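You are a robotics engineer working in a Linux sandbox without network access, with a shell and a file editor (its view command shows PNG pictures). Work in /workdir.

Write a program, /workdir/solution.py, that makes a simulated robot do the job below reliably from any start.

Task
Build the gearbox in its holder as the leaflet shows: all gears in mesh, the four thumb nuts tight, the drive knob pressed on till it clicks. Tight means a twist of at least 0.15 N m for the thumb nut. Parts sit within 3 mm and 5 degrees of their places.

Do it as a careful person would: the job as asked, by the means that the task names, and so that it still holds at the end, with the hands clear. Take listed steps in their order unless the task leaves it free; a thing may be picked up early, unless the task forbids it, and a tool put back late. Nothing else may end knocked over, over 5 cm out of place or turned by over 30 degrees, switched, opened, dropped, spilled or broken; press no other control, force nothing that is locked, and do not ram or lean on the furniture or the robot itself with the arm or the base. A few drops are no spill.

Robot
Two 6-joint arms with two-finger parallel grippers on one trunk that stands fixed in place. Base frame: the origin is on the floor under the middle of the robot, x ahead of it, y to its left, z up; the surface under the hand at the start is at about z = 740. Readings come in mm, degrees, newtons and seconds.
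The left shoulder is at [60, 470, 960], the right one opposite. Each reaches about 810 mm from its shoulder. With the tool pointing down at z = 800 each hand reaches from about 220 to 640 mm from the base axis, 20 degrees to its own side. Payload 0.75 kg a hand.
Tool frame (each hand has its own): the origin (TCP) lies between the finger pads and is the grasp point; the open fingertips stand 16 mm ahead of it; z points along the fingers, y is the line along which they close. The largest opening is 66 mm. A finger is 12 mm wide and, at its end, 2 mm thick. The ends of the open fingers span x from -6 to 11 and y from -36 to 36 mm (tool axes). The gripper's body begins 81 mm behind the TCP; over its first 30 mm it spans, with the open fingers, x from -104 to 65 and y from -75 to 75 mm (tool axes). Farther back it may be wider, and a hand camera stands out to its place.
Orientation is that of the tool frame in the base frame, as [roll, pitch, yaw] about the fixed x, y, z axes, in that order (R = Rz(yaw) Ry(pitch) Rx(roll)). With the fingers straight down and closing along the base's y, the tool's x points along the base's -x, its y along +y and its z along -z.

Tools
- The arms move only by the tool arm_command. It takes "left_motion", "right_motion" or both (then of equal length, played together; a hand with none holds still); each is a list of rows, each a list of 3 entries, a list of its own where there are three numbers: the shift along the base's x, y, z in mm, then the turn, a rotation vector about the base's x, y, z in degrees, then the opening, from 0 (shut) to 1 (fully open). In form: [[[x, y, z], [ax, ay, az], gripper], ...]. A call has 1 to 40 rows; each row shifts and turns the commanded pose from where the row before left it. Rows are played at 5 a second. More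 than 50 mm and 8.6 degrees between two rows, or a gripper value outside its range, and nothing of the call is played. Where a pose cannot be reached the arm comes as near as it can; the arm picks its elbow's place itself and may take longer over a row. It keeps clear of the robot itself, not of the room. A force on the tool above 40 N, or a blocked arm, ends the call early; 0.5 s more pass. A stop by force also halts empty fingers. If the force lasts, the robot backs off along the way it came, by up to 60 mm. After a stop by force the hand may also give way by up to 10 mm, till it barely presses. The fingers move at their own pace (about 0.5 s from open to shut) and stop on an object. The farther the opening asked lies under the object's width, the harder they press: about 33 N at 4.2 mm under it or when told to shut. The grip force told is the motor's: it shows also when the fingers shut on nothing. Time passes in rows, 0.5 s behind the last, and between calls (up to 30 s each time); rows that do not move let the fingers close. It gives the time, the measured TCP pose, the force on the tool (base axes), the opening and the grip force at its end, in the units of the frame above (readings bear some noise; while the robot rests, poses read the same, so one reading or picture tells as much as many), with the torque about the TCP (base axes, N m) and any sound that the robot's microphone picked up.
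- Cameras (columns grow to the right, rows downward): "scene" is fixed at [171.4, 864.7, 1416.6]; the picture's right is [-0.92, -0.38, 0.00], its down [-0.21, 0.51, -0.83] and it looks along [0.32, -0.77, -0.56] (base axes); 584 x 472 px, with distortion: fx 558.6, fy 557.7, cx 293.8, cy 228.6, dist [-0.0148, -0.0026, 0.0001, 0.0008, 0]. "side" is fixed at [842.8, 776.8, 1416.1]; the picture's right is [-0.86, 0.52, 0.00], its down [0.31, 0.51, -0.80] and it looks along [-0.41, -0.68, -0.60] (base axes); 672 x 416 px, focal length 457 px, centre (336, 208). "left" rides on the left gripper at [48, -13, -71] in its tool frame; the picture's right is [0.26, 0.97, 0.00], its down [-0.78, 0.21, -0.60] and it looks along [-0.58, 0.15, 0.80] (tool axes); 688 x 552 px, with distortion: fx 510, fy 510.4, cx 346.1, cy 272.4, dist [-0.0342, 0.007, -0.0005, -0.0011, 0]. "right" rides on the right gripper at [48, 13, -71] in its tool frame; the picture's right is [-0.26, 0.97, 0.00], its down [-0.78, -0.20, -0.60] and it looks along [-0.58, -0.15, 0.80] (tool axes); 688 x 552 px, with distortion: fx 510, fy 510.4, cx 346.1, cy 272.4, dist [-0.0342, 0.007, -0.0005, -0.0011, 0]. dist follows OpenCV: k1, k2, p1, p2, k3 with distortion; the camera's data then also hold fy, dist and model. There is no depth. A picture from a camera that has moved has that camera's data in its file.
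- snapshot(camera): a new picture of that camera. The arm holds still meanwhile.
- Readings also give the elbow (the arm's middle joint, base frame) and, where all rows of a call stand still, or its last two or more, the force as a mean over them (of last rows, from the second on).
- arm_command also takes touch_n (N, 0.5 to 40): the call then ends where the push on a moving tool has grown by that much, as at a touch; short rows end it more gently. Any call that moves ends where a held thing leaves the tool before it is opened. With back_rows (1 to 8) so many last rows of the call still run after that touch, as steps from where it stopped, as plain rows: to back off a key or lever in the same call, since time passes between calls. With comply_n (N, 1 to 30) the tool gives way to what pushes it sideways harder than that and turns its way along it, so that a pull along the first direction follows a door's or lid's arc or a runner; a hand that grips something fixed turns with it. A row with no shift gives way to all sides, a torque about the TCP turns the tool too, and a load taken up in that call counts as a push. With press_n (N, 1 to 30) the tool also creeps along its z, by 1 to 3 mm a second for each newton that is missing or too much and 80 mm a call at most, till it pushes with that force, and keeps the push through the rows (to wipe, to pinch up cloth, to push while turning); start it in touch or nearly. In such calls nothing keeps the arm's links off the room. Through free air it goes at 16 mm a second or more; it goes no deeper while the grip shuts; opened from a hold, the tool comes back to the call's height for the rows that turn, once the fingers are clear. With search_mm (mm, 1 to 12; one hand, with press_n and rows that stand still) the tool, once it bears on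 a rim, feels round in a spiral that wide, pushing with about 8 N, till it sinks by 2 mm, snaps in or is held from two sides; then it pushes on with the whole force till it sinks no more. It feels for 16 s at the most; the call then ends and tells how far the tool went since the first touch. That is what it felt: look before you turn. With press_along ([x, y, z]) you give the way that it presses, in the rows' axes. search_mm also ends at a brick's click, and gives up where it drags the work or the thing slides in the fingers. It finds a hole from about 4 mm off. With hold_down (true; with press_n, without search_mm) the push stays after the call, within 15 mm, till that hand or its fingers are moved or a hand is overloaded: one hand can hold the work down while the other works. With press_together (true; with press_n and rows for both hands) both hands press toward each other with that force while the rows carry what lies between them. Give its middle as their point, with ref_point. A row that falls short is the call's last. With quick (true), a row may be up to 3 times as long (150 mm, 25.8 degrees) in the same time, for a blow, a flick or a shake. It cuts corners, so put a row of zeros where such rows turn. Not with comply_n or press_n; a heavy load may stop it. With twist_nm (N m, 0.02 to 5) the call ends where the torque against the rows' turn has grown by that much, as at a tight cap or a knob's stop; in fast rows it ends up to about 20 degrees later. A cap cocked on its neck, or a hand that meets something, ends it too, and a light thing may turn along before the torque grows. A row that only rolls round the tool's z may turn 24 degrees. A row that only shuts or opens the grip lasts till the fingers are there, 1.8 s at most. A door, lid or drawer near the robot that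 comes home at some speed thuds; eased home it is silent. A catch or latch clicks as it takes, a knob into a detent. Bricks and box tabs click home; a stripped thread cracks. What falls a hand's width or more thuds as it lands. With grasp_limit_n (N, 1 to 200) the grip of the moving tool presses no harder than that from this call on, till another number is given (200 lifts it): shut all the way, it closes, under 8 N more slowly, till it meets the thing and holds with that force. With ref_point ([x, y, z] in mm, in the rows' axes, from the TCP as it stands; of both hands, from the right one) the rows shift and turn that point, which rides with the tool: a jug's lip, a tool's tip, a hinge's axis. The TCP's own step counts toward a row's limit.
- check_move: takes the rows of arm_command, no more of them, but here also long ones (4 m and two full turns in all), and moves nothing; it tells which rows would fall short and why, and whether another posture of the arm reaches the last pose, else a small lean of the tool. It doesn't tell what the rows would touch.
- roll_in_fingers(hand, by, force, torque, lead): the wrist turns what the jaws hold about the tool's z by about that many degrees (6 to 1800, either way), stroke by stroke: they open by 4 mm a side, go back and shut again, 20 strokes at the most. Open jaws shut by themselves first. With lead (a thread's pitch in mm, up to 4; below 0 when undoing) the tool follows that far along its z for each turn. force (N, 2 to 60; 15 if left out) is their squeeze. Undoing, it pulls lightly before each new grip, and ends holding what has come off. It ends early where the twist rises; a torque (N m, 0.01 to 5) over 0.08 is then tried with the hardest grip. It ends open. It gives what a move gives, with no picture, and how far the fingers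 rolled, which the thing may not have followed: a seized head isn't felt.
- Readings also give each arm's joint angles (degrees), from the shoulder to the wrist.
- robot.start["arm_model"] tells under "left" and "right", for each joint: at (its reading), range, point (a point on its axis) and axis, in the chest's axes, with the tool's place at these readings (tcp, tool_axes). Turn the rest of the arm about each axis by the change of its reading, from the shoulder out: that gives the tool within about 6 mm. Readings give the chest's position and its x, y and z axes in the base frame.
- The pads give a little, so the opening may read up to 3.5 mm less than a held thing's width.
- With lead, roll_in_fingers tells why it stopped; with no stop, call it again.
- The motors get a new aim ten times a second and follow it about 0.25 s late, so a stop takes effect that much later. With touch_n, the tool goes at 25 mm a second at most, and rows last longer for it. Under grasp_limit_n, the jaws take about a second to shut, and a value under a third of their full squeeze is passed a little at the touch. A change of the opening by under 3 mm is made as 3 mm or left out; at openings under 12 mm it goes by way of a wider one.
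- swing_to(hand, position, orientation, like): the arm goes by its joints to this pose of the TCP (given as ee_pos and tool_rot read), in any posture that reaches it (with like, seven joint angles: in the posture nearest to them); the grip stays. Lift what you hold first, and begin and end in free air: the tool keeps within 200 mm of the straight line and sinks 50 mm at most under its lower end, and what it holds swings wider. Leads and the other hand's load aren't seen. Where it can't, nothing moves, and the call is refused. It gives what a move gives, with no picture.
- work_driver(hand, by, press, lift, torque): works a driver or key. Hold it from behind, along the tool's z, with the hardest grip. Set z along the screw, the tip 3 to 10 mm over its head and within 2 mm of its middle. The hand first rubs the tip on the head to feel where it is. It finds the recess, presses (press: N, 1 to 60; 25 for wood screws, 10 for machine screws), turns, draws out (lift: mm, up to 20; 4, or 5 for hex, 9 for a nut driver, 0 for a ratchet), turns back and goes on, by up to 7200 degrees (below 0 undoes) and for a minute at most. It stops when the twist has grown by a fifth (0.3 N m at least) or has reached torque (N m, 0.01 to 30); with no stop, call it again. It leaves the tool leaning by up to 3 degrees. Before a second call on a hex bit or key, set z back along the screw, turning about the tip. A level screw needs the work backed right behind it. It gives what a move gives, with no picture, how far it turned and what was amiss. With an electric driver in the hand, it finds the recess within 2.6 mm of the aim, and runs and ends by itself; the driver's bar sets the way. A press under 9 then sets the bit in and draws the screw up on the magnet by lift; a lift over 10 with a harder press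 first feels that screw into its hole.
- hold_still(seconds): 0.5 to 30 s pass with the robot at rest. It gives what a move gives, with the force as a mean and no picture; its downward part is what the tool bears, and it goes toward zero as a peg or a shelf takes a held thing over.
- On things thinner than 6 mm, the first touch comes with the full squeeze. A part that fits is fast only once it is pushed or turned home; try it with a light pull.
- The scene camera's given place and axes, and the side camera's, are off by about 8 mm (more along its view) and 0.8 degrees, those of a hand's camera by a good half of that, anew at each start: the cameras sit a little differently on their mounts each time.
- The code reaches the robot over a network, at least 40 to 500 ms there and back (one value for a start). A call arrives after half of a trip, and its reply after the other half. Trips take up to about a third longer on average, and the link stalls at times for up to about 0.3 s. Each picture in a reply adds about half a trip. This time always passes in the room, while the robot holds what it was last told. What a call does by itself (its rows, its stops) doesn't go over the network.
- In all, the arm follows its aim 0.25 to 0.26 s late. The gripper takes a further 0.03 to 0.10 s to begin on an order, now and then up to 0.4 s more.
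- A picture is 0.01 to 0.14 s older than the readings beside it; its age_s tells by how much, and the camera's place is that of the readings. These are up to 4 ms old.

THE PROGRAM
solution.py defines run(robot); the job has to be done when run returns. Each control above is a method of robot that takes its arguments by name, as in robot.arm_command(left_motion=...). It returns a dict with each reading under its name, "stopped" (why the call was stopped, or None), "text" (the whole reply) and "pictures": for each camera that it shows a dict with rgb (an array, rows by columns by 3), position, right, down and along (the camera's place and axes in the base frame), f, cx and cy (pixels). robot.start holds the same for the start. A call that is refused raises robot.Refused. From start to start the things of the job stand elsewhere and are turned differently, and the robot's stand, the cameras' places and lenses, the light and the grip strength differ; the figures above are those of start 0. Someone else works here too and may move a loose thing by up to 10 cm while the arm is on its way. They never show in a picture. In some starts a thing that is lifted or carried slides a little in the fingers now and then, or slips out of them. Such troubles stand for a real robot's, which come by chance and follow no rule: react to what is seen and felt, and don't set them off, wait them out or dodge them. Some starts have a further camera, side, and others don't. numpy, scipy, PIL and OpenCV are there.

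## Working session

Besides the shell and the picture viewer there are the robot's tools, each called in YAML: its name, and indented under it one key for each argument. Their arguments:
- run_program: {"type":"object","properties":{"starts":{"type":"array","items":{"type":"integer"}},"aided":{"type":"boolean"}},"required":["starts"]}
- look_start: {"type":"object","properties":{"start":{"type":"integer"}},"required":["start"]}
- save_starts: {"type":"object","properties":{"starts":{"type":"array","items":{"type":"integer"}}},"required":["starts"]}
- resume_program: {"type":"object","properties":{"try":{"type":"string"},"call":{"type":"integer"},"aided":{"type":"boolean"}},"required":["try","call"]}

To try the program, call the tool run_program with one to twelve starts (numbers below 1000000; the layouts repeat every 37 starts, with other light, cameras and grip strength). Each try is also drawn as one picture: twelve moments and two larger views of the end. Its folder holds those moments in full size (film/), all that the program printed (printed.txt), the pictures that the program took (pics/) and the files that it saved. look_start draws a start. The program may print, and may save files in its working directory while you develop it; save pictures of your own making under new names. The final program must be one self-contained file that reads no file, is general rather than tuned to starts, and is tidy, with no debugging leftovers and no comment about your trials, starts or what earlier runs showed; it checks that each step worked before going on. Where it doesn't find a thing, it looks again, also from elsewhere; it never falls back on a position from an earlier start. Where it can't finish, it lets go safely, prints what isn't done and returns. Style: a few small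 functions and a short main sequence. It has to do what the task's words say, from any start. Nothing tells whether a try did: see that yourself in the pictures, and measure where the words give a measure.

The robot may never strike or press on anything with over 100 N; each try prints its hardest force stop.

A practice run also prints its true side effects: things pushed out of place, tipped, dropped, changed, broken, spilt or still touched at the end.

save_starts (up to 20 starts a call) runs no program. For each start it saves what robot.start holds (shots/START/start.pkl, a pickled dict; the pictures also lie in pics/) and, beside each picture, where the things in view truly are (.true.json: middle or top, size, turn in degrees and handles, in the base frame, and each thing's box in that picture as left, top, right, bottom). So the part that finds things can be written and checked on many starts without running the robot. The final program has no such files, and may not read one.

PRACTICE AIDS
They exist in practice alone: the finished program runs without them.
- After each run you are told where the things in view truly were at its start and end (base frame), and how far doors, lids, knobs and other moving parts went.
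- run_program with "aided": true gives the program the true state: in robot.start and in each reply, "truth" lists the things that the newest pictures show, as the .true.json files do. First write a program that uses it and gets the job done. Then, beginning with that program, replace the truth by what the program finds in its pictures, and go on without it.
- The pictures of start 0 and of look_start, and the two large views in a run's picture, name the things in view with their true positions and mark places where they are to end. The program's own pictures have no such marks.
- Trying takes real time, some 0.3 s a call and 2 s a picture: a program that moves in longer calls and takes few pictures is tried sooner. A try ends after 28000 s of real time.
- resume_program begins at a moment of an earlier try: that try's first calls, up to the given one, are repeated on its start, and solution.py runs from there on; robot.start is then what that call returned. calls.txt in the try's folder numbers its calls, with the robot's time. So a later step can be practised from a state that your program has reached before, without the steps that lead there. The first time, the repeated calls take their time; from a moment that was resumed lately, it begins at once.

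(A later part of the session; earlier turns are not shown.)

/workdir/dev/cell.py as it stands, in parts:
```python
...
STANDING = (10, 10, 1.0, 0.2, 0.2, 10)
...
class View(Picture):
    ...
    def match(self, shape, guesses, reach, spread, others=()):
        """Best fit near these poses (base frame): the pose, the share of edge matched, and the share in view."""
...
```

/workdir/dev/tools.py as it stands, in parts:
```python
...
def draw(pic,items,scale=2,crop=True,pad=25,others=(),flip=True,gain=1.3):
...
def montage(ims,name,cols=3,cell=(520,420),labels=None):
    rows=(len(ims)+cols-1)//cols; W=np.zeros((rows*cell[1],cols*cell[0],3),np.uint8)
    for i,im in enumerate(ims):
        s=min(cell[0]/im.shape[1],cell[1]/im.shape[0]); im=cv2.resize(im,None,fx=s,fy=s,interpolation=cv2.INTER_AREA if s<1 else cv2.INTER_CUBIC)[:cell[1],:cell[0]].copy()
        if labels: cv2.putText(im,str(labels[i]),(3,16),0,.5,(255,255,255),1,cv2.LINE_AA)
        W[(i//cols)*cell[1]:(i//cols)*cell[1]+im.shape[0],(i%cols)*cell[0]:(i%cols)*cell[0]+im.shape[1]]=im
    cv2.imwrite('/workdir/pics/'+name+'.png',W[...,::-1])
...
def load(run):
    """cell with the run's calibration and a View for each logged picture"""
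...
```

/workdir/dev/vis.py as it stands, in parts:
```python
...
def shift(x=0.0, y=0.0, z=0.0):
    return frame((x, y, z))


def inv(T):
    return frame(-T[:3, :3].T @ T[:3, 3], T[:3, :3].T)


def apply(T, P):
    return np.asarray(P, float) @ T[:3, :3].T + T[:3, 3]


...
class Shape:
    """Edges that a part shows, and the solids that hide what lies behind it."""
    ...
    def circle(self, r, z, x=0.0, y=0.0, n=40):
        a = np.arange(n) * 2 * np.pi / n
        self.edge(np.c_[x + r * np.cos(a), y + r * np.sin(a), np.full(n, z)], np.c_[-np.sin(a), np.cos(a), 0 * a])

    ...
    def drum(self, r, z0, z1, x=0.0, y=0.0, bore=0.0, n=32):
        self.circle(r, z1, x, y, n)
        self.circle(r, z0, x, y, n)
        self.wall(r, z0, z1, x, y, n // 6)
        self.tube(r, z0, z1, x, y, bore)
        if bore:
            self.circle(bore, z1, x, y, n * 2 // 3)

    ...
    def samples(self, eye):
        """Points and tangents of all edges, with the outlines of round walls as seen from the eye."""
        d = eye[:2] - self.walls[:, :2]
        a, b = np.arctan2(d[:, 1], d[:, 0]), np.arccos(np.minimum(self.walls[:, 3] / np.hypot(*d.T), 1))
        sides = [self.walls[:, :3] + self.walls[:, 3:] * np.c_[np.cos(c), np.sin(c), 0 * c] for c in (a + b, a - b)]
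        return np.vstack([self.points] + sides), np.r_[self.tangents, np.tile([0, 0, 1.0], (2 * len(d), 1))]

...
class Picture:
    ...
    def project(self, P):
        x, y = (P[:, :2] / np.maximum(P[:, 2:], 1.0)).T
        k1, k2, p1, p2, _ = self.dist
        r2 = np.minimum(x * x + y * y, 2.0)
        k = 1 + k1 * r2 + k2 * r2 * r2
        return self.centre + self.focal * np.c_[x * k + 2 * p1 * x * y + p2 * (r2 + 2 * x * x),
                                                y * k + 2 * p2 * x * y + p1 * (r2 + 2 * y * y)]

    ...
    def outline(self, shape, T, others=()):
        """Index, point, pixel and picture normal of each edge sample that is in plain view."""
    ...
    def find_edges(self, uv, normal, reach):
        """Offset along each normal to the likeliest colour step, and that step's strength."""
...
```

```bash
cd /workdir/dev; cat cell.py plan.py devlog.py tools.py exp11.py
```

```text
from arm import *
from parts import *

ERROR_SPREAD = np.array([1.5, 1, 1, 4, 3, 3, 4, 4, 4, 0.3, 0.3, 0.3, 8, 5, 3, 0.35, 0.35])
STANDING = (10, 10, 1.0, 0.2, 0.2, 10)
WOOD = (24, 42, 0.35, 0.75, 0.3, 9)
SWEEP = ((15, 260, -30), (12, 440, -10), (-8, 440, -10), (-15, 260, -30), (-28, 440, -10),
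         (-42, 270, -30), (-48, 440, -12), (-66, 400, -22), (-68, 270, -30))
HOLDER_VIEWS = ((0, 0, 0, 280), (-15, 0, 0, 260), (0, -30, 0, 240), (15, 0, -30, 220), (30, -30, 0, 230),
                (32, 0, 0, 200), (30, 30, 0, 230), (15, 0, 30, 220), (0, 30, 0, 240), (0, 0, 60, 320), (0, 0, -60, 320))


class Unfinished(Exception):
    pass


class View(Picture):
    """A hand camera's picture, with the posture in which it was taken."""

    def __init__(self, arm):
        super().__init__(arm.look())
        self.arm, self.q = arm, arm.q
        self.fingers, self.hsv = (fingers_shape(arm.width), inv(arm.mount)), None
        hidden = np.zeros(self.rgb.shape[:2], np.uint8)
        for side in (-1, 1):
            corners = finger_corners(arm.width, side)
            corners[12:] = (corners[8:12] + corners[12:]) / 2
            cv2.fillConvexPoly(hidden, cv2.convexHull(self.project(apply(inv(arm.mount), corners)).astype(np.int32)), 1)
        self.clear = cv2.dilate(hidden, np.ones((9, 9))) == 0

    @property
    def camera(self):
        return self.arm.pose_at(self.q) @ self.arm.mount

    def on_level(self, uv, z):
        """Where the rays through these pixels meet the level z."""
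        C = self.camera
        rays = self.rays(uv) @ C[:3, :3].T
        return C[:3, 3] + rays * (z - C[2, 3]) / np.minimum(rays[:, 2:], -0.05)

    def mask(self, colour):
        """The pixels of this colour, leaving out the hand's own fingers."""
        if self.hsv is None:
            self.hsv = cv2.cvtColor(self.smooth / 255, cv2.COLOR_RGB2HSV)
            self.hsv[..., 0] = (self.hsv[..., 0] + 30) % 360 - 30
            wood = cv2.inRange(self.hsv, (24, 0.35, 0.15), (42, 0.68, 1)) > 0
            self.hsv[..., 2] /= np.percentile(self.hsv[wood, 2], 60) if wood.any() else 0.6
        return (cv2.inRange(self.hsv, colour[0::2], colour[1::2]) > 0) & self.clear

    def match(self, shape, guesses, reach, spread, others=()):
        """Best fit near these poses (base frame): the pose, the share of edge matched, and the share in view."""
        C = inv(self.camera)
        others = [self.fingers] + [(other, C @ T) for other, T in others]
        starts = self.search(shape, [C @ T for T in guesses], reach, others)[:3]
        fits = [self.fit(shape, T, spread, others, (5, 3, 2, 2), prior=C @ self.settle(inv(C) @ T, guesses[0])) for _, T in starts]
        if not fits:
            return guesses[0], 0.0, 0.0
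        T, share, _ = max(fits, key=lambda fit: fit[1])
        eye = inv(T)[:3, 3]
        return inv(C) @ T, share, len(self.outline(shape, T, others)[0]) / (~shape.hides(shape.samples(eye)[0], eye)).sum()

    def settle(self, T, like):
        """T moved along its line of sight to the height of the other pose, and tilted as that is."""
        eye = self.camera[:3, 3]
        place = eye + (T[:3, 3] - eye) * (like[2, 3] - eye[2]) / (T[2, 3] - eye[2])
        return frame(place, (like @ turn(z=yaw_of(inv(like) @ T)))[:3, :3])

    def spot(self, part, known=()):
        """Share of matched edge and pose of each such part that stands on the table here, away from the known places."""
        found, wood = [], self.mask(WOOD)
        mask = cv2.morphologyEx(self.mask(part.colour).astype(np.uint8), cv2.MORPH_CLOSE, np.ones((3, 3)))
        for pixels in blobs(cv2.morphologyEx(mask, cv2.MORPH_OPEN, np.ones((2, 2)))):
            points = self.on_level(pixels, part.foot + 0.7 * part.posts[0, 3] * (part is not SUN) + 10 * (part is SUN))
            (x, y), radius = cv2.minEnclosingCircle(points[:, :2].astype(np.float32))
            if not 0.6 * part.radius < radius < 1.25 * part.radius + 12 or not within_reach(x, y) or \
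                    any(np.hypot(x - T[0, 3], y - T[1, 3]) < part.radius for T in known):
                continue
            around = Shape()
            around.circle(max(part.radius, 26 * (part is BEARING)) + 18, TABLE, x, y)
            uv = self.project(apply(inv(self.camera), around.points)).astype(int).clip(0, self.size - 1)
            if wood[uv[:, 1], uv[:, 0]].mean() < 0.3:
                continue
            guesses = [shift(x, y, part.foot) @ turn(z=a) for a in part.yaws(max(part.period / 18, 5))]
            T, share, seen = self.match(part.shape, guesses, 8 + part.radius / 3, STANDING)
            if share > 0.6 and seen > 0.7 and abs(T[2, 3] - part.foot) < 5:
                found.append((share * seen, upright(T)))
        return found


def within_reach(x, y):
    return x > 150 and np.hypot(x - 60, abs(y) - 470) < 800


def blobs(mask, least=30):
    count, labels, stats, _ = cv2.connectedComponentsWithStats(mask.astype(np.uint8))
    return [np.argwhere(labels == k)[:, ::-1] for k in range(1, count) if stats[k, cv2.CC_STAT_AREA] >= least]


class Thing:
    """A part as last seen: on the table, or built in."""

    def __init__(self, part, pose):
        self.part, self.pose, self.built = part, pose, False


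class Cell:
    """The two arms and what is known of the table."""

    def __init__(self, robot):
        self.arms = [Arm(robot, 'left'), Arm(robot, 'right')]
        self.holder, self.sightings, self.things, self.stand = None, [], [], None

    def park(self, arm):
        arm.move(shift(z=max(0, 960 - arm.pose[2, 3])) @ arm.pose, shift(*arm.shoulder[:2], 1010) @ shift(270) @ leaning(0, 0))

    def sweep(self, arm, swing=0):
        """Pictures of this arm's half of the table."""
        views, side = [], np.sign(arm.shoulder[1])
        for bearing, reach, lean in SWEEP:
            arm.move(shift(*arm.shoulder[:2], 1010) @ turn(z=side * bearing + swing) @ shift(reach) @ leaning(0, lean), opening=66)
            views.append(View(arm))
        self.park(arm)
        return views

    def spot_holder(self, views):
        """The holder's pose as the best of these pictures shows it, or None."""
        best, pose = 170, None
        for view in views:
            red, blue = view.smooth[..., 0], view.smooth[..., 2]
            white = ((blue > 0.7 * red) & (blue > 1.6 * np.median(blue))).astype(np.uint8)
            for pixels in blobs(cv2.morphologyEx(white, cv2.MORPH_OPEN, np.ones((13, 13))), 2000):
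                (x, y), size, yaw = cv2.minAreaRect(view.on_level(pixels[::7], PLATE)[:, :2].astype(np.float32))
                if 75 < min(size) and max(size) < 135:
                    guesses = [inv(view.camera) @ shift(x, y, PLATE + z) @ turn(z=yaw + a + b)
                               for z in (-20, 0, 20) for a in (0, 90) for b in (-5, 0, 5)]
                    T, share = self.fit_holder(view, guesses, 30)[:2]
                    merit = share ** 2 * len(view.outline(HOLDER, T, [view.fingers])[0])
                    if merit > best:
                        best, pose = merit, upright(view.camera @ T)
        return pose

    def fit_holder(self, view, guesses, reach):
        fits = [view.fit(HOLDER, T, (20, 20, 20, 5, 5, 5), [view.fingers], (10, 8, 6, 4, 3, 2, 2))
                for _, T in view.search(HOLDER, guesses, reach, [view.fingers])[:3]]
        return max(fits, key=lambda fit: fit[1], default=(np.eye(4), 0.0, None))

    def view_pose(self, arm, point, lean, swing, roll, distance, floor):
        """Tool pose from which the camera looks at the point, as near as the arm gets."""
        R = leaning(arm.bearing(point) + swing, lean) @ turn(z=roll)
        T = shift(*(point - apply(R @ arm.mount, (0, 0, distance)))) @ R
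        T[2, 3] = max(T[2, 3], floor)
        for _ in range(60):
            if solve_joints(inv(arm.foot) @ T)[1] > 585:
                T[:2, 3] -= 0.01 * (T[:2, 3] - arm.shoulder[:2])
        return T

    def calibrate(self, arm):
        """Look at the holder from many sides, and learn the arm's errors from what is seen."""
        seen = 0
        for lean, swing, roll, distance in HOLDER_VIEWS:
            arm.move(self.view_pose(arm, apply(self.holder, (0, 0, 35)), lean, swing, roll, distance, PLATE + 145))
            view = View(arm)
            guesses = [inv(view.camera) @ self.holder @ shift(z=z) @ turn(z=a)
                       for z in ((-20, -10, 0, 10, 20) if seen < 4 else (0,)) for a in ((-6, -3, 0, 3, 6) if seen < 4 else (0,))]
            T, share, info = self.fit_holder(view, guesses, 110 if seen < 4 else 30)
            if share > 0.62:
                seen += 1
                self.add_sighting(view, T, info)
                self.adjust()
        self.park(arm)
        return seen >= 7

    def add_sighting(self, view, T, info):
        spread = np.linalg.inv(info) + np.diag(np.square([0.15, 0.15, 0.15, 0.04, 0.04, 0.04]))
        self.sightings.append((view.arm, view.q, T, np.linalg.cholesky(np.linalg.inv(spread)).T))

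    def adjust(self):
        """The arms' errors and the holder's place that agree best with all sightings."""
        def misses(x):
            self.holder = shift(x[0], x[1], PLATE) @ turn(z=x[2])
            for arm, errors in zip(self.arms, x[3:].reshape(2, -1)):
                arm.set_errors(errors)
            return np.array([W @ twist(inv(arm.pose_at(q) @ arm.mount @ T) @ self.holder) for arm, q, T, W in self.sightings])

        x = np.concatenate([self.holder[:2, 3], [yaw_of(self.holder)]] + [arm.errors for arm in self.arms])
        hold = np.diag(np.r_[0, 0, 0, np.tile(1 / ERROR_SPREAD ** 2, 2)])
        for _ in range(2):
            miss = misses(x)
            J = np.stack([(misses(x + 1e-3 * e) - miss) / 1e-3 for e in np.eye(len(x))], 2)
            weight = np.ones(len(miss))
            for _ in range(8):
                step = -np.linalg.solve(np.einsum('n,nij,nik->jk', weight, J, J) + hold,
                                        np.einsum('n,nij,ni->j', weight, J, miss) + hold @ x)
                weight = 1 / (1 + ((miss + J @ step) ** 2).sum(1) / 25)
            x = x + step
        return misses(x)

    def note(self, views):
        """Add the parts that these pictures show and that are not known yet."""
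        for part in PARTS:
            missing = part.count - sum(thing.part is part for thing in self.things)
            found = [find for view in views for find in view.spot(part, [thing.pose for thing in self.things])] if missing else []
            for merit, T in sorted(found, key=lambda find: -find[0]):
                if missing and merit > 0.68 and self.is_free(T[:2, 3], part.radius / 2):
                    self.things.append(Thing(part, T))
                    missing -= 1
        if self.stand is None:
            self.stand = next((thing.pose[:2, 3] for thing in self.things if thing.part is BEARING), None)
        return len(self.things) == sum(part.count for part in PARTS)

    def is_free(self, place, radius):
        return np.abs(apply(inv(self.holder), (*place, PLATE))[:2]).max() > 50 + radius and \
            all(np.linalg.norm(place - thing.pose[:2, 3]) > radius + 0.8 * thing.part.radius for thing in self.things)

    def posts(self, but=None):
        """All that stands up from the table, as upright cylinders; of the gearbox only what is narrow."""
        posts = [(*apply(self.holder, (x, y, 0))[:2], 3, PLATE + STUD_TOP) for x, y in STUDS]
        posts += [(*apply(self.holder, (x, y, 0))[:2], 29, PLATE) for x in (-30, 30) for y in (-30, 30)]
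        if self.stand is not None and (but is None or but.part is not BEARING):
            posts += [(*self.stand, 35, TABLE + 6), (*self.stand, 7, TABLE + 23)]
        for thing in self.things:
            if thing is not but:
                posts += [post for post in thing.part.posts_at(thing.pose) if not thing.built or post[2] < 12 or post[3] > PLATE + 80]
        return np.array(posts)

    def watch(self, arm, point, distance=190, swing=0, lean=0):
        """A picture of the point from above, with the hand clear of everything."""
        T, posts = self.view_pose(arm, point, lean, swing, 0, distance, TABLE + 70), self.posts()
        while clearance(apply(T, hand_skin(66)), posts) < 18:
            T = self.view_pose(arm, point, lean, swing, 0, distance, T[2, 3] + 10)
        self.travel(arm, T, opening=66)
        return View(arm)

    def travel(self, arm, T, hang=20, **options):
        """Go up, over and down to the pose; hang is how far the fingers or their load reach below the tool."""
        high = PLATE + STUD_TOP + 15 + hang
        A = arm.pose
        if np.linalg.norm(A[:2, 3] - T[:2, 3]) < 3 and np.linalg.norm(gap(A, T)[3:]) < 5:
            return arm.move(T, **options)
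        if A[2, 3] < high - 3:
            arm.move(shift(z=high - A[2, 3]) @ A, speed=25, rest=0)
        return arm.move(*[shift(z=high - T[2, 3]) @ T][:int(T[2, 3] < high - 3)], T, **options)
from cell import *

LEANS = (0, 8, 15, 20, 25, 30, 35, 40)
STRETCH = 592


def rate(arm, T, hand, posts):
    """Merit of a tool pose: clear of the posts, well within reach, and with the wrist little twisted."""
    stretch = max(arm.stretch(T), arm.stretch(shift(z=max(0, PLATE + 125 - T[2, 3])) @ T))
    off = abs(wrap(yaw_of(T @ turn(y=-180)) - arm.bearing(T[:3, 3])))
    if stretch > STRETCH or off > 100:
        return -np.inf
    room = clearance(apply(T, hand), posts)
    return -np.inf if room < 1 else -24 / min(room, 14) - max(stretch - 570, 0) / 15 - (off / 60) ** 2


def best_pose(arm, poses, hand, posts):
    return max(((rate(arm, T, hand, posts), T) for T in poses), key=lambda pair: pair[0])


def choose_grip(cell, arm, thing, goals):
    """Merit, tool pose for taking the thing, and the pose in which the thing is then set down."""
    part, posts = thing.part, cell.posts(thing)
    wide, narrow = (hand_skin(part.width, min(part.width + more, 66)) for more in (14, 7))
    own = part.posts[np.hypot(*part.posts[:, :2].T) > 1]
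    best = (-np.inf, None, None)
    for lean in LEANS:
        for grip in part.grips(lean):
            if part is RING and clearance(apply(grip, wide), own) < 3:
                continue
            put, place = best_pose(arm, [goal @ copy @ grip for goal in goals for copy in part.copies()], narrow, posts)
            if put - lean / 12 > best[0]:
                take, pick = best_pose(arm, [thing.pose @ copy @ grip for copy in part.copies()], wide, posts)
                if take + put - lean / 12 > best[0]:
                    best = (take + put - lean / 12, pick, place @ inv(pick) @ thing.pose)
    return best
import pickle, time, os
LOG, TAG, CALLS, TRACE = [], [''], [0], []
_look = Arm.look
def _logged(self):
    d = _look(self)
    LOG.append(dict(tag=TAG[0], cam=self.name, pic=d, q=self.q.copy(), width=self.width, time=self.reply.get('time'), call=CALLS[0]))
    return d
Arm.look = _logged
np.set_printoptions(suppress=True, precision=2, linewidth=170)
class Counted:
    def __init__(self, robot): self._r = robot
    def __getattr__(self, k):
        v = getattr(self._r, k)
        if k in ('start', 'Refused'): return v
        def call(*a, **kw):
            CALLS[0] += 1
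            r = v(*a, **kw)
            if k != 'snapshot': TRACE.append((CALLS[0], k, kw, {a: b for a, b in r.items() if a not in ('pictures', 'truth')}))
            return r
        return call
def state(c):
    return pickle.dumps(dict(holder=c.holder, stand=c.stand, things=[(t.part.name, t.pose, t.built) for t in c.things], calls=CALLS[0],
        arms=[{k: v for k, v in a.__dict__.items() if k != 'robot'} for a in c.arms], extra=getattr(c, 'extra', None)))
MARKS = {}
def mark(c, name):
    MARKS[name] = state(c); print(f'== {name}: call {CALLS[0]} t {max(a.reply["time"] for a in c.arms):.0f}', flush=True)
    pickle.dump(MARKS, open('marks.pkl', 'wb'))
def restore(robot, run, name):
    s = pickle.loads(pickle.load(open(f'/workdir/runs/{run}/marks.pkl', 'rb'))[name])
    c = Cell.__new__(Cell); c.holder, c.stand, c.sightings, c.things, c.arms, c.extra = s['holder'], s['stand'], [], [], [], s['extra']
    for n, T, b in s['things']:
        c.things.append(Thing(next(p for p in PARTS if p.name == n), T)); c.things[-1].built = b
    for d in s['arms']:
        a = Arm.__new__(Arm); a.__dict__.update(d); a.robot = robot; c.arms.append(a)
    CALLS[0] = s['calls']
    return c
def dump(c, **more):
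    pickle.dump(dict(log=LOG, trace=TRACE, holder=c.holder, cal={a.name: a.errors for a in c.arms}, **more), open('log.pkl', 'wb'))
from vis import *
import pickle
from scipy.optimize import least_squares
def campose(p):
    R=np.array([p['right'],p['down'],p['along']]).T
    U,_,V=np.linalg.svd(R); return frame(p['position'],U@V)
def toolpose(rd,h): return frame(rd[h+'_ee_pos'],Rotation.from_euler('xyz',rd[h+'_tool_rot'],degrees=True).as_matrix())
def draw(pic,items,scale=2,crop=True,pad=25,others=(),flip=True,gain=1.3):
    im=cv2.resize(np.clip(pic.rgb*float(gain),0,255).astype(np.uint8),None,fx=scale,fy=scale,interpolation=cv2.INTER_CUBIC); A=[]
    for k,(sh,T) in enumerate(items):
        _,P,uv,n=pic.outline(sh,T,[it for j,it in enumerate(items) if j!=k]+list(others))
        if not len(uv): continue
        off,st=pic.find_edges(uv,n,2); A.append(uv)
        for (u,v),o,s in zip(uv,off,st):
            cv2.circle(im,(int(((u+.5)*scale-.5)*16),int(((v+.5)*scale-.5)*16)),14,(0,255,0) if abs(o)<1 and s>2.5 else (255,0,255),-1,cv2.LINE_AA,4)
    if crop and A:
        A=np.vstack(A); a=np.maximum(A.min(0)-pad,0)*scale; b=(A.max(0)+pad)*scale
        im=im[int(a[1]):int(b[1]),int(a[0]):int(b[0])]
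    return np.ascontiguousarray(im[::-1,::-1] if flip else im)
def montage(ims,name,cols=3,cell=(520,420),labels=None):
    rows=(len(ims)+cols-1)//cols; W=np.zeros((rows*cell[1],cols*cell[0],3),np.uint8)
    for i,im in enumerate(ims):
        s=min(cell[0]/im.shape[1],cell[1]/im.shape[0]); im=cv2.resize(im,None,fx=s,fy=s,interpolation=cv2.INTER_AREA if s<1 else cv2.INTER_CUBIC)[:cell[1],:cell[0]].copy()
        if labels: cv2.putText(im,str(labels[i]),(3,16),0,.5,(255,255,255),1,cv2.LINE_AA)
        W[(i//cols)*cell[1]:(i//cols)*cell[1]+im.shape[0],(i%cols)*cell[0]:(i%cols)*cell[0]+im.shape[1]]=im
    cv2.imwrite('/workdir/pics/'+name+'.png',W[...,::-1])
def fitshape(make,par,free,views,reaches=(4,3,2,2),spread=(20,20,20,5,5,5),verbose=True):
    """views: list of [pic,T,others]; Gauss-Newton over shape parameters and poses"""
    par=dict(par)
    for reach in reaches:
        sh=make(**par); S=[make(**{**par,k:par[k]+.01}) for k in free]; n=len(free)
        H=np.eye(n)/4.; b=np.zeros(n); keep=[]
        for v in views:
            pic,T,oth=v
            T,share,_=pic.fit(sh,T,spread,oth,(reach,)); v[1]=T
            idx,P,uv,nr=pic.outline(sh,T,oth)
            if len(idx)<12: continue
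            off,st=pic.find_edges(uv,nr,reach); w=np.clip((st-1.5)/5,0,1)/(1+(off/(.25*reach+.1))**2)
            eye=inv(T)[:3,3]
            Js=np.array([((pic.project(apply(T,s.samples(eye)[0][idx]))-uv)*nr).sum(1)/.01 for s in S]).T
            Jp=np.array([((pic.project(apply(T@untwist(e*.01),P))-uv)*nr).sum(1)/.01 for e in np.eye(6)]).T
            A=Jp.T@(Jp*w[:,None])+np.diag(1/np.square(spread)); B=Jp.T@(Js*w[:,None]); r=Jp.T@(w*off)
            H+=Js.T@(Js*w[:,None])-B.T@np.linalg.solve(A,B); b+=Js.T@(w*off)-B.T@np.linalg.solve(A,r); keep.append((v,A,B,r,share))
        d=np.linalg.solve(H,b)
        for k,x in zip(free,d): par[k]+=x
        for v,A,B,r,_ in keep: v[1]=v[1]@untwist(np.linalg.solve(A,r-B@d))
    if verbose: print({k:f'{par[k]:.2f}±{s:.2f}' for k,s in zip(free,np.sqrt(np.diag(np.linalg.inv(H))))},'share',np.round([k[4] for k in keep],2) if len(keep)<16 else np.round(np.percentile([k[4] for k in keep],[0,25,50,100]),2))
    return par

def load(run):
    """cell with the run's calibration and a View for each logged picture"""
    import cell as C
    D=pickle.load(open(f'/workdir/runs/{run}/log.pkl','rb'))
    class Rb: start=pickle.load(open('/workdir/shots/0/start.pkl','rb'))
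    c=C.Cell(Rb); c.holder=D['holder']; A={a.name:a for a in c.arms}
    for h,e in D['cal'].items(): A[h].set_errors(np.r_[e[0],e[1],np.zeros(5)] if len(e)==2 else e)
    if run in('011_start0','011_start21'):
        x=pickle.load(open('k5.pkl','rb'))[run[-1]=='1']; A['left'].set_errors(x[4:21]); A['right'].set_errors(x[22:39]); c.holder=shift(*x[:3])@turn(z=x[3])
    V=[]
    for l in D['log']:
        a=A[l['cam']]; a.q=l['q']; a.width=l['width']; a.look=lambda l=l:l['pic']
        v=C.View(a); v.tag=l['tag']; v.log=l; V.append(v)
    return c,V,D
np.set_printoptions(suppress=True,precision=2,linewidth=170)
def show(v,gain=1.3): return np.clip(v.rgb[::-1,::-1]*gain,0,255).astype(np.uint8)
def run(robot):
    robot=Counted(robot); c=Cell(robot)
    try:
        for a in c.arms: c.park(a)
        TAG[0]='sweep'
        views=[v for a in c.arms for v in c.sweep(a)]
        c.holder=c.spot_holder(views)
        TAG[0]='holder'
        for a in c.arms: print(c.calibrate(a), len(c.sightings), twist(c.holder), a.reply['time'])
        print(np.linalg.norm(c.adjust(),axis=1))
        print(c.note(views)); print(*[(t.part.name,t.pose[:3,3].round().astype(int).tolist()) for t in c.things])
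        mark(c,'survey')
        K=[]
        for v in views:
            for px in blobs(v.mask(ORANGE),800):
                p=v.on_level(px,760).mean(0)
                if c.is_free(p[:2],10) and p[0]<690: K.append((len(px),p))
        p=max(K,key=lambda k:k[0])[1]-(0,0,10); print('knob',p); a=c.arms[int(p[1]<0)]; TAG[0]='drive knob'
        for lean,swing,d in[(-10,0,190),(5,30,190),(25,-20,200),(38,10,230)]: c.watch(a,p,d,swing,lean); LOG[-1]['truth']=dict(centre=p,size=[46],yaw=0,foot_top_z=[740])
        c.park(a); a=c.arms[0]
        if c.holder[1,3]<30:
          for x in (140,180,220,260):
            T=shift(x,230,900)@leaning(-60,0); d=gap(a.motor_pose(a.aim),T)
            print(x,robot.check_move(left_motion=[[d[:3].tolist(),d[3:].tolist(),1]]+[[[0,0,-10],[0,0,0],1]]*14)['text'][:600])
        spots=[np.array([x,y]) for x in range(420,560,20) for y in range(100,330,20) if c.is_free(np.array([x,y]),75)]
        p=max(spots,key=lambda p:np.hypot(p[0]-60,p[1]-470)); T=shift(*p,740+19)@leaning(a.bearing(p),25); print('press at',p)
        c.travel(a,shift(z=15)@T,opening=15); mark(c,'press'); P=[]
        for z in list(range(10,-32,-3))+list(range(-26,12,4)):
            a.play(2*[a.joints_for(shift(z=z)@T)]); B=turn(z=a.q[0])[:3,:3]
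            print(z,B.T@gap(T,a.pose)[:3],a.aim-a.q,B.T@a.reply['left_contact_force'],B.T@a.reply['left_moment'],a.reply['stopped'])
            if z in(10,-14,-29): TAG[0]='press'; a.look()
        c.park(a); mark(c,'end')
    finally: dump(c)
```

```bash
cd /workdir/dev; cat m1.py v5.py exp10.py; cat ../runs/014_start6/printed.txt; ls ../runs ../pics | head -100
```

```text
from tools import *
from cell import *
import sys
def drum(m,r,z0,z1,x=0.,y=0.,bore=0.,n=32,foot=True):
    m.circle(r,z1,x,y,n); m.wall(r,z0,z1,x,y,max(2,n//6)); m.tube(r,z0,z1,x,y,bore)
    if foot: m.circle(r,z0,x,y,n)
    if bore: m.circle(bore,z1,x,y,n*2//3)
def pin(m,r,z0,z1,x,y,ch,cz):
    m.circle(r-ch,z1,x,y,12); m.circle(r,z1-cz,x,y,14); m.circle(r,z0,x,y,12); m.wall(r,z0,z1-cz,x,y,10); m.tube(r,z0,z1-cz,x,y); m.tube(r-ch,z1-cz-.2,z1,x,y)
def gear(m,z0,z1,ph=0,rt=13.4,wt=.5,wp=1.3,rp=11.8,ch=1.5,wtop=.6,rtop=13):
    m.tube(9.5,z0,z1)
    for k in range(12):
        T=turn(z=ph+30*k); P=lambda r,w,z:apply(T,(r,w,z))
        m.hull([P(r,s*w,z) for r,w in((9,wp),(rp,wp),(rt,wt)) for s in(-1,1) for z in(z0+ch,z1-ch)])
        for s in(-1,1):
            m.line(P(rt,s*wt,z0+ch),P(rt,s*wt,z1-ch),3)
            for z in(z0+ch,z1-ch): m.line(P(rp,s*wp,z),P(rt,s*wt,z),1); m.line(P(10,s*wp,z),P(rp,s*wp,z),1)
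            m.line(P(10,s*wtop,z1),P(rtop-1,s*wtop,z1),2)
def carrier(m,top,z0,z1,r,rp,ch,cz):
    drum(m,r,z0,z1,n=60)
    for k in range(3): pin(m,rp,z1,top,*apply(turn(z=120*k),(24,0,0))[:2],ch,cz)
def output(top=46,z0=19,z1=25,r=29,rp=4,ch=1.2,cz=1.5,rh=12,zh=10,r2=14):
    m=Shape(); carrier(m,top,z0,z1,r,rp,ch,cz); drum(m,rh,0,zh); drum(m,r2,zh,z0); return m
def middle(top=49,z0=22,z1=28,r=29,rp=4,ch=1.2,cz=1.5,ph=0,zg=12):
    m=Shape(); carrier(m,top,z0,z1,r,rp,ch,cz); gear(m,0,zg,ph); m.tube(7.5,zg,z0); return m
def planet(top=21,zg=12,rh=7.5,bore=4.2,**g):
    m=Shape(); drum(m,rh,zg,top,bore=bore); gear(m,0,zg,**g); return m
def sun(top=52,zg=12,rh=7,zh=21,rp=4,ch=1.2,cz=1.5,**g):
    m=Shape(); drum(m,rh,zg,zh); pin(m,rp,zh,top,0,0,ch,cz); gear(m,0,zg,**g); return m
def ring(top=30,r=43,rl=7,hole=3.4,ph=0,rt=34.5,rr=38.5,wt=.4,wr=1.3,ri=38.5):
    m=Shape(); drum(m,r,0,top,n=80); m.tubes[-1]=(0,0,r,ri,0,top); m.circle(ri,0,n=60)
    for x,y in STUDS: drum(m,rl,0,top,x,y,hole,24)
    for k in range(36):
        T=turn(z=ph+10*k)
        for s in(-1,1): m.line(apply(T,(rt,s*wt,top)),apply(T,(rr,s*wr,top)),2)
    return m
def cover(top=26,z1=17,r=43,rl=7,hole=3.4,rb=16,pocket=12,zp=19,rs=6):
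    m=Shape(); drum(m,r,0,z1,n=80); drum(m,rb,z1,top,bore=pocket,n=40); m.circle(rs,zp,n=20)
    for x,y in STUDS: drum(m,rl,0,z1,x,y,hole,24)
    return m
def bearing(r=11,top=7,r1=9.5,r2=6,bore=4.2):
    m=Shape(); drum(m,r,0,top,bore=bore); m.circle(r1,top); m.circle(r2,top,n=24); return m
def nut(r=11,top=14,z0=5,rc=8,bore=3):
    m=Shape(); drum(m,r,z0,top,bore=bore,n=40); drum(m,rc,0,z0); return m
import inspect
F={'output carrier':(output,120,['top','z0','z1','r','rp','ch','cz','rh','zh','r2']),'middle carrier':(middle,120,['top','z0','z1','r','rp','ch','cz','ph']),
'planet gear':(planet,30,['top','zg','rh','bore','rt','wt','wp','ch','wtop']),'sun gear':(sun,30,['top','zg','rh','zh','rp','ch','cz']),'ring gear':(ring,90,['top','r','rl','hole','ph','rt','wt','wr','ri']),
'gearbox cover':(cover,90,['top','z1','r','rl','hole','rb','pocket','zp','rs']),'ball bearing':(bearing,1,['r','top','r1','r2','bore']),'thumb nut':(nut,1,['top','r','z0','rc','bore'])}
if __name__=='__main__':
  RUN=[load(r) for r in('011_start0','011_start21')]; OUT={}
  for name in sys.argv[1:] or F:
    make,sym,free=F[name]; par={k:p.default for k,p in inspect.signature(make).parameters.items() if k!='g'}
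    if name=='planet gear': par.update(rt=13.4,wt=.5,wp=1.3,ch=1.5,wtop=.6)
    sh=make(**par); views=[]
    for c,V,D in RUN:
        for v in V:
            if v.tag!=name: continue
            t=v.log['truth']; C=inv(v.camera)
            G=[C@shift(*t['centre'][:2],t['foot_top_z'][0]+z)@turn(z=t['yaw']+a) for z in(0,) for a in np.arange(0,sym,max(sym/24,3))]
            f=[v.fit(sh,T,(1,1,.2,.1,.1,5),[v.fingers],(6,4,3,2)) for _,T in v.search(sh,G,6,[v.fingers])[:3]]
            if not f: continue
            T,share,_=max(f,key=lambda f:f[1])
            if share>.55 and len(v.outline(sh,T,[v.fingers])[0])>60: views.append([v,T,[v.fingers]])
    print(name)
    for it in range(6):
        for w in views:
            W=w[0].camera@w[1]; W=upright(W); W[2,3]=w[0].log['truth']['foot_top_z'][0]; w[1]=inv(w[0].camera)@W
        par=fitshape(make,par,free,views,(3 if it<2 else 2,),(1,1,.12,.1,.1,5),verbose=it==5)
    sh=make(**par)
    for v,T,_ in views[::3]:
        T=v.fit(sh,T,(10,10,10,.2,.2,5),[v.fingers],(2,2))[0]
        t=v.log['truth']; W=v.camera@T; print('   ',v.arm.name,W[:3,3]-[*t['centre'][:2],t['foot_top_z'][0]],round(wrap(yaw_of(W)-t['yaw'],sym),1),round(tilt_of(W),1))
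    OUT[name]=(par,[draw(v,[(sh,T)],4,pad=12,others=o) for v,T,o in views],[(v.arm.name,v.q,T,v.log['truth']) for v,T,o in views])
    pickle.dump(OUT[name],open(f'fit_{name[:3]}.pkl','wb'))
from tools import *
from cell import *
import sys
def crop(v,p,half,scale=1):
    C=apply(inv(v.camera),[p]); uv=v.project(C)[0]; h=half*510/C[0,2]
    M=np.array([[-h/200,0,uv[0]+h],[0,-h/200,uv[1]+h]])
    return np.clip(cv2.warpAffine(v.rgb,M,(400,400),flags=cv2.INTER_CUBIC|cv2.WARP_INVERSE_MAP)*1.3,0,255).astype(np.uint8)
if __name__=='__main__':
  ims=[];lab=[]
  for run in('011_start0','011_start21'):
    c,V,D=load(run)
    for i,v in enumerate(V):
        if v.tag in sys.argv[1:]:
            t=v.log['truth']; ims.append(crop(v,t['centre'],max(t["size"])*.5+14)); lab.append(f'{run[9:]} {i}')
  montage(ims,'a',5,(390,390),lab)
import pickle
def nudge(a,T,pt,blip,zt=1.5):
    dq=a.joints_for(T)-a.q
    J=jacobian(a.q+a.zeros,pt); e=apply(T,pt)-apply(a.pose,pt)
    dq[3:]*=np.abs(dq[3:])>0.6
    e=e-J[:3,3:]@dq[3:]
    two=np.linalg.solve(J[:2,[0,2]],e[:2])
    dq[:3]=(two[0],0,two[1]) if abs(e[2]-J[2,2]*two[1])<zt else np.linalg.solve(J[:3,:3],e)
    dq[:3]*=np.abs(dq[:3])>(.02,.04,.04)
    lead=a.aim-a.q; s=np.sign(dq)
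    g=a.q+dq+np.where(dq==0,np.clip(lead,-SLIDING*np.array([9,.8,9,9,9,9]),SLIDING*np.array([9,.8,9,9,9,9])),s*np.maximum(s*lead,.85*SLIDING))
    b=g.copy(); b[1]-=blip*np.sign(g[1]-a.q[1])
    a.play([b,g,g] if blip else [g,g])
def run(robot):
    L,Rr=Arm(robot,'left'),Arm(robot,'right'); log=[]
    Rr.move(shift(330,-450,1000)@leaning(0,0))
    rng=np.random.default_rng(int(abs(robot.start['left_ee_pos'][0]))); pt=(0,0,25)
    for i in range(15):
        a=L
        while True:
            p=np.array([rng.uniform(430,540),rng.uniform(60,200),880]); T=shift(*p)@leaning(a.bearing(p)+rng.uniform(-25,25),rng.uniform(22,28))
            if a.stretch(T)<588: break
        a.move(shift(0,0,40)@T); a.move(T,speed=15)
        blip=[0,0.4,1.0][i%3]; E=[]
        for k in range(7):
            B=turn(z=a.q[0])[:3,:3]; E.append(np.r_[B.T@(apply(a.pose,pt)-apply(T,pt)),np.linalg.norm(gap(T,a.pose)[3:])])
            if k<6: nudge(a,T,pt,blip)
        log.append((blip,E))
    pickle.dump(log,open('log.pkl','wb'))
True 11 [525.34  -7.86 754.2    0.     0.   179.32] 105.1
True 22 [527.43  -3.65 754.2    0.     0.   179.61] 152.1
[1.33 1.09 1.12 2.18 0.95 0.95 1.54 0.85 0.69 1.02 2.03 0.86 1.   0.51 0.62 1.14 3.25 2.   1.43 1.53 1.51 2.08]
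False
('output carrier', [395, 130, 739]) ('middle carrier', [559, -131, 740]) ('ring gear', [431, 260, 739]) ('ring gear', [634, 307, 740]) ('planet gear', [411, -326, 740]) ('planet gear', [381, -16, 740]) ('planet gear', [324, -20, 740]) ('planet gear', [338, -347, 740]) ('planet gear', [571, -277, 740]) ('planet gear', [643, -143, 740]) ('sun gear', [541, 188, 740]) ('cover', [616, -370, 739]) ('ball bearing', [392, -235, 756]) ('thumb nut', [326, 39, 740]) ('thumb nut', [426, -66, 740]) ('thumb nut', [457, -117, 740]) ('thumb nut', [464, 104, 740])
== survey: call 86 t 152
knob [ 496.08 -312.87  750.  ]
140 left hand would fall short: row 7, 8, 9, 10, 11, 12, 13, 14, 15 (row 7: the arm would meet the robot's body; short by 10.0 mm and 0.0 degrees; no clear posture reaches the last pose from here)
180 left hand would fall short: row 7, 8, 9, 10, 11, 12, 13, 14, 15 (row 7: the arm would meet the robot's body; short by 10.0 mm and 0.0 degrees; no clear posture reaches the last pose from here)
220 left hand would fall short: row 9, 10, 11, 12, 13, 14, 15 (row 9: the arm would meet the robot's body; short by 11.0 mm and 0.0 degrees; no clear posture reaches the last pose from here; it does with the tool turned by [-15.0, 26.0, 0.0] degrees about the base axes)
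260 every row is in reach
Traceback (most recent call last):
  File "solution.py", line 967, in run
    p=max(spots,key=lambda p:np.hypot(p[0]-60,p[1]-470)); T=shift(*p,740+19)@leaning(a.bearing(p),25); print('press at',p)
ValueError: max() iterable argument is empty
../pics:
a.png
b.png
m1.png
m2.png
m3.png
m4.png
m5.png
m6.png
m7.png
m8.png

../runs:
003_start6
004_start6
005_start6
006_start12
006_start27
006_start4
007_start12
007_start4
008_start4
009_start12
010_start12
011_start0
011_start21
011_start6
012_start12
013_start12
013_start4
014_start12
014_start6
```

```bash
cd /workdir/dev; cat > v7.py <<'E'
from tools import *
ims=[]
for r in ('014_start6','014_start12'):
    c,V,D=load(r)
    for v in V:
        if v.tag=='drive knob':
            p=v.log['truth']['centre']; uv=v.project(apply(inv(v.camera),[p]))[0].astype(int)
            u0,v0=np.maximum(uv-(130,110),0)
            ims.append(np.clip(v.rgb[v0:v0+220,u0:u0+260][::-1,::-1]*1.3,0,255).astype(np.uint8))
montage(ims,'knob',4,(420,360))
E
python3 v7.py
```

```text
(no output)
```

View /workdir/pics/knob.png

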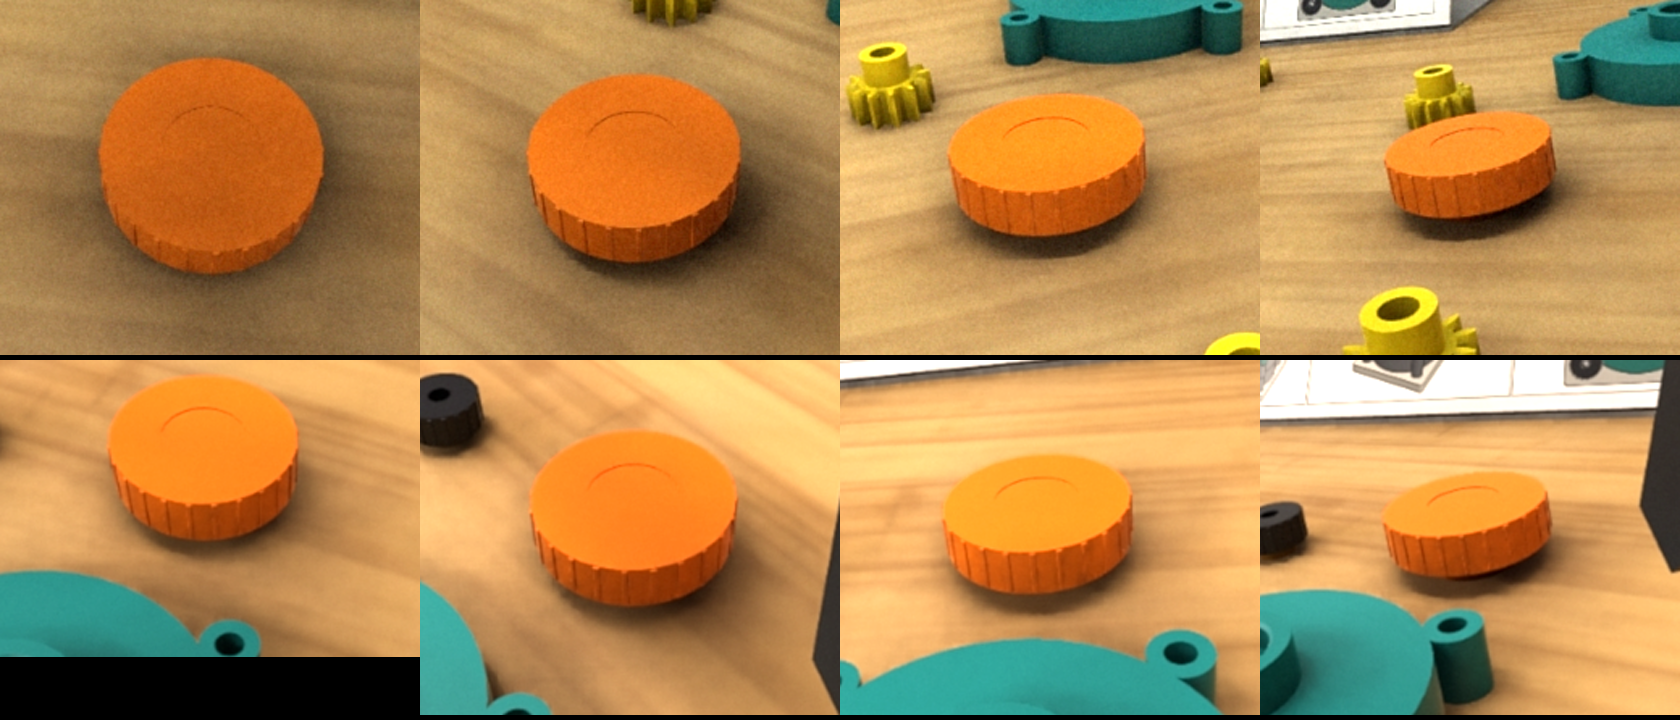

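View /workdir/start0/pics/000_side.png

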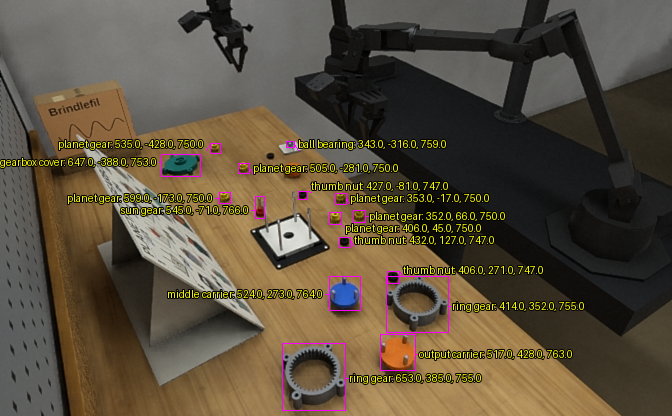

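```bash
cd /workdir/dev; cat > m2.py <<'E'
from tools import *
from cell import *
def knob(r=22.5,z0=13,z1=25,rr=10):
    m=Shape(); m.drum(r,z0,z1,n=60); m.circle(rr,z1,n=20); return m
ims=[]
for run in ('014_start6','014_start12'):
    c,V,D=load(run); V=[v for v in V if v.tag=='drive knob']
    x=np.r_[V[0].log['truth']['centre'][:2],22.5,13,25,10]
    T=shift(*x[:2],740); T,sh,se=V[0].match(knob(),[T],30,STANDING); x[:2]=T[:2,3]; print(T[:3,3],sh)
    for reach in (10,8,6,4,3,2,2,2):
        R=[];J=[]
        for v in V:
            C=inv(v.camera); f=lambda x:(knob(*x[2:]),C@shift(*x[:2],740))
            s,T=f(x); idx,P,uv,n=v.outline(s,T,[v.fingers]); off,st=v.find_edges(uv,n,reach); w=np.sqrt(np.clip((st-1.5)/5,0,1)/(1+(off/(.25*reach+.1))**2))
            def pr(x):
                s,T=f(x); return v.project(apply(T,s.samples(inv(T)[:3,3])[0][idx]))
            J.append(np.array([((pr(x+.01*e)-uv)*n).sum(1)/.01 for e in np.eye(6)]).T*w[:,None]); R.append(off*w)
        J=np.vstack(J);R=np.concatenate(R); x=x+np.linalg.solve(J.T@J+np.eye(6)*.1,J.T@R)
    print(x, np.sqrt((R**2).mean()))
    ims+=[draw(v,[(knob(*x[2:]),inv(v.camera)@shift(*x[:2],740))],3) for v in V]
montage(ims,'knob',4,(400,330))
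E
python3 m2.py
```

```text
[ 493.09 -313.18  742.29] 0.5118110236220472
[ 497.55 -313.43   24.05    7.95   19.9    10.25] 0.3163283687103227
[611.98 -74.77 740.23] 0.4728682170542636
[618.7  -71.39  24.09   7.2   19.18  11.53] 0.2547649026432035
```

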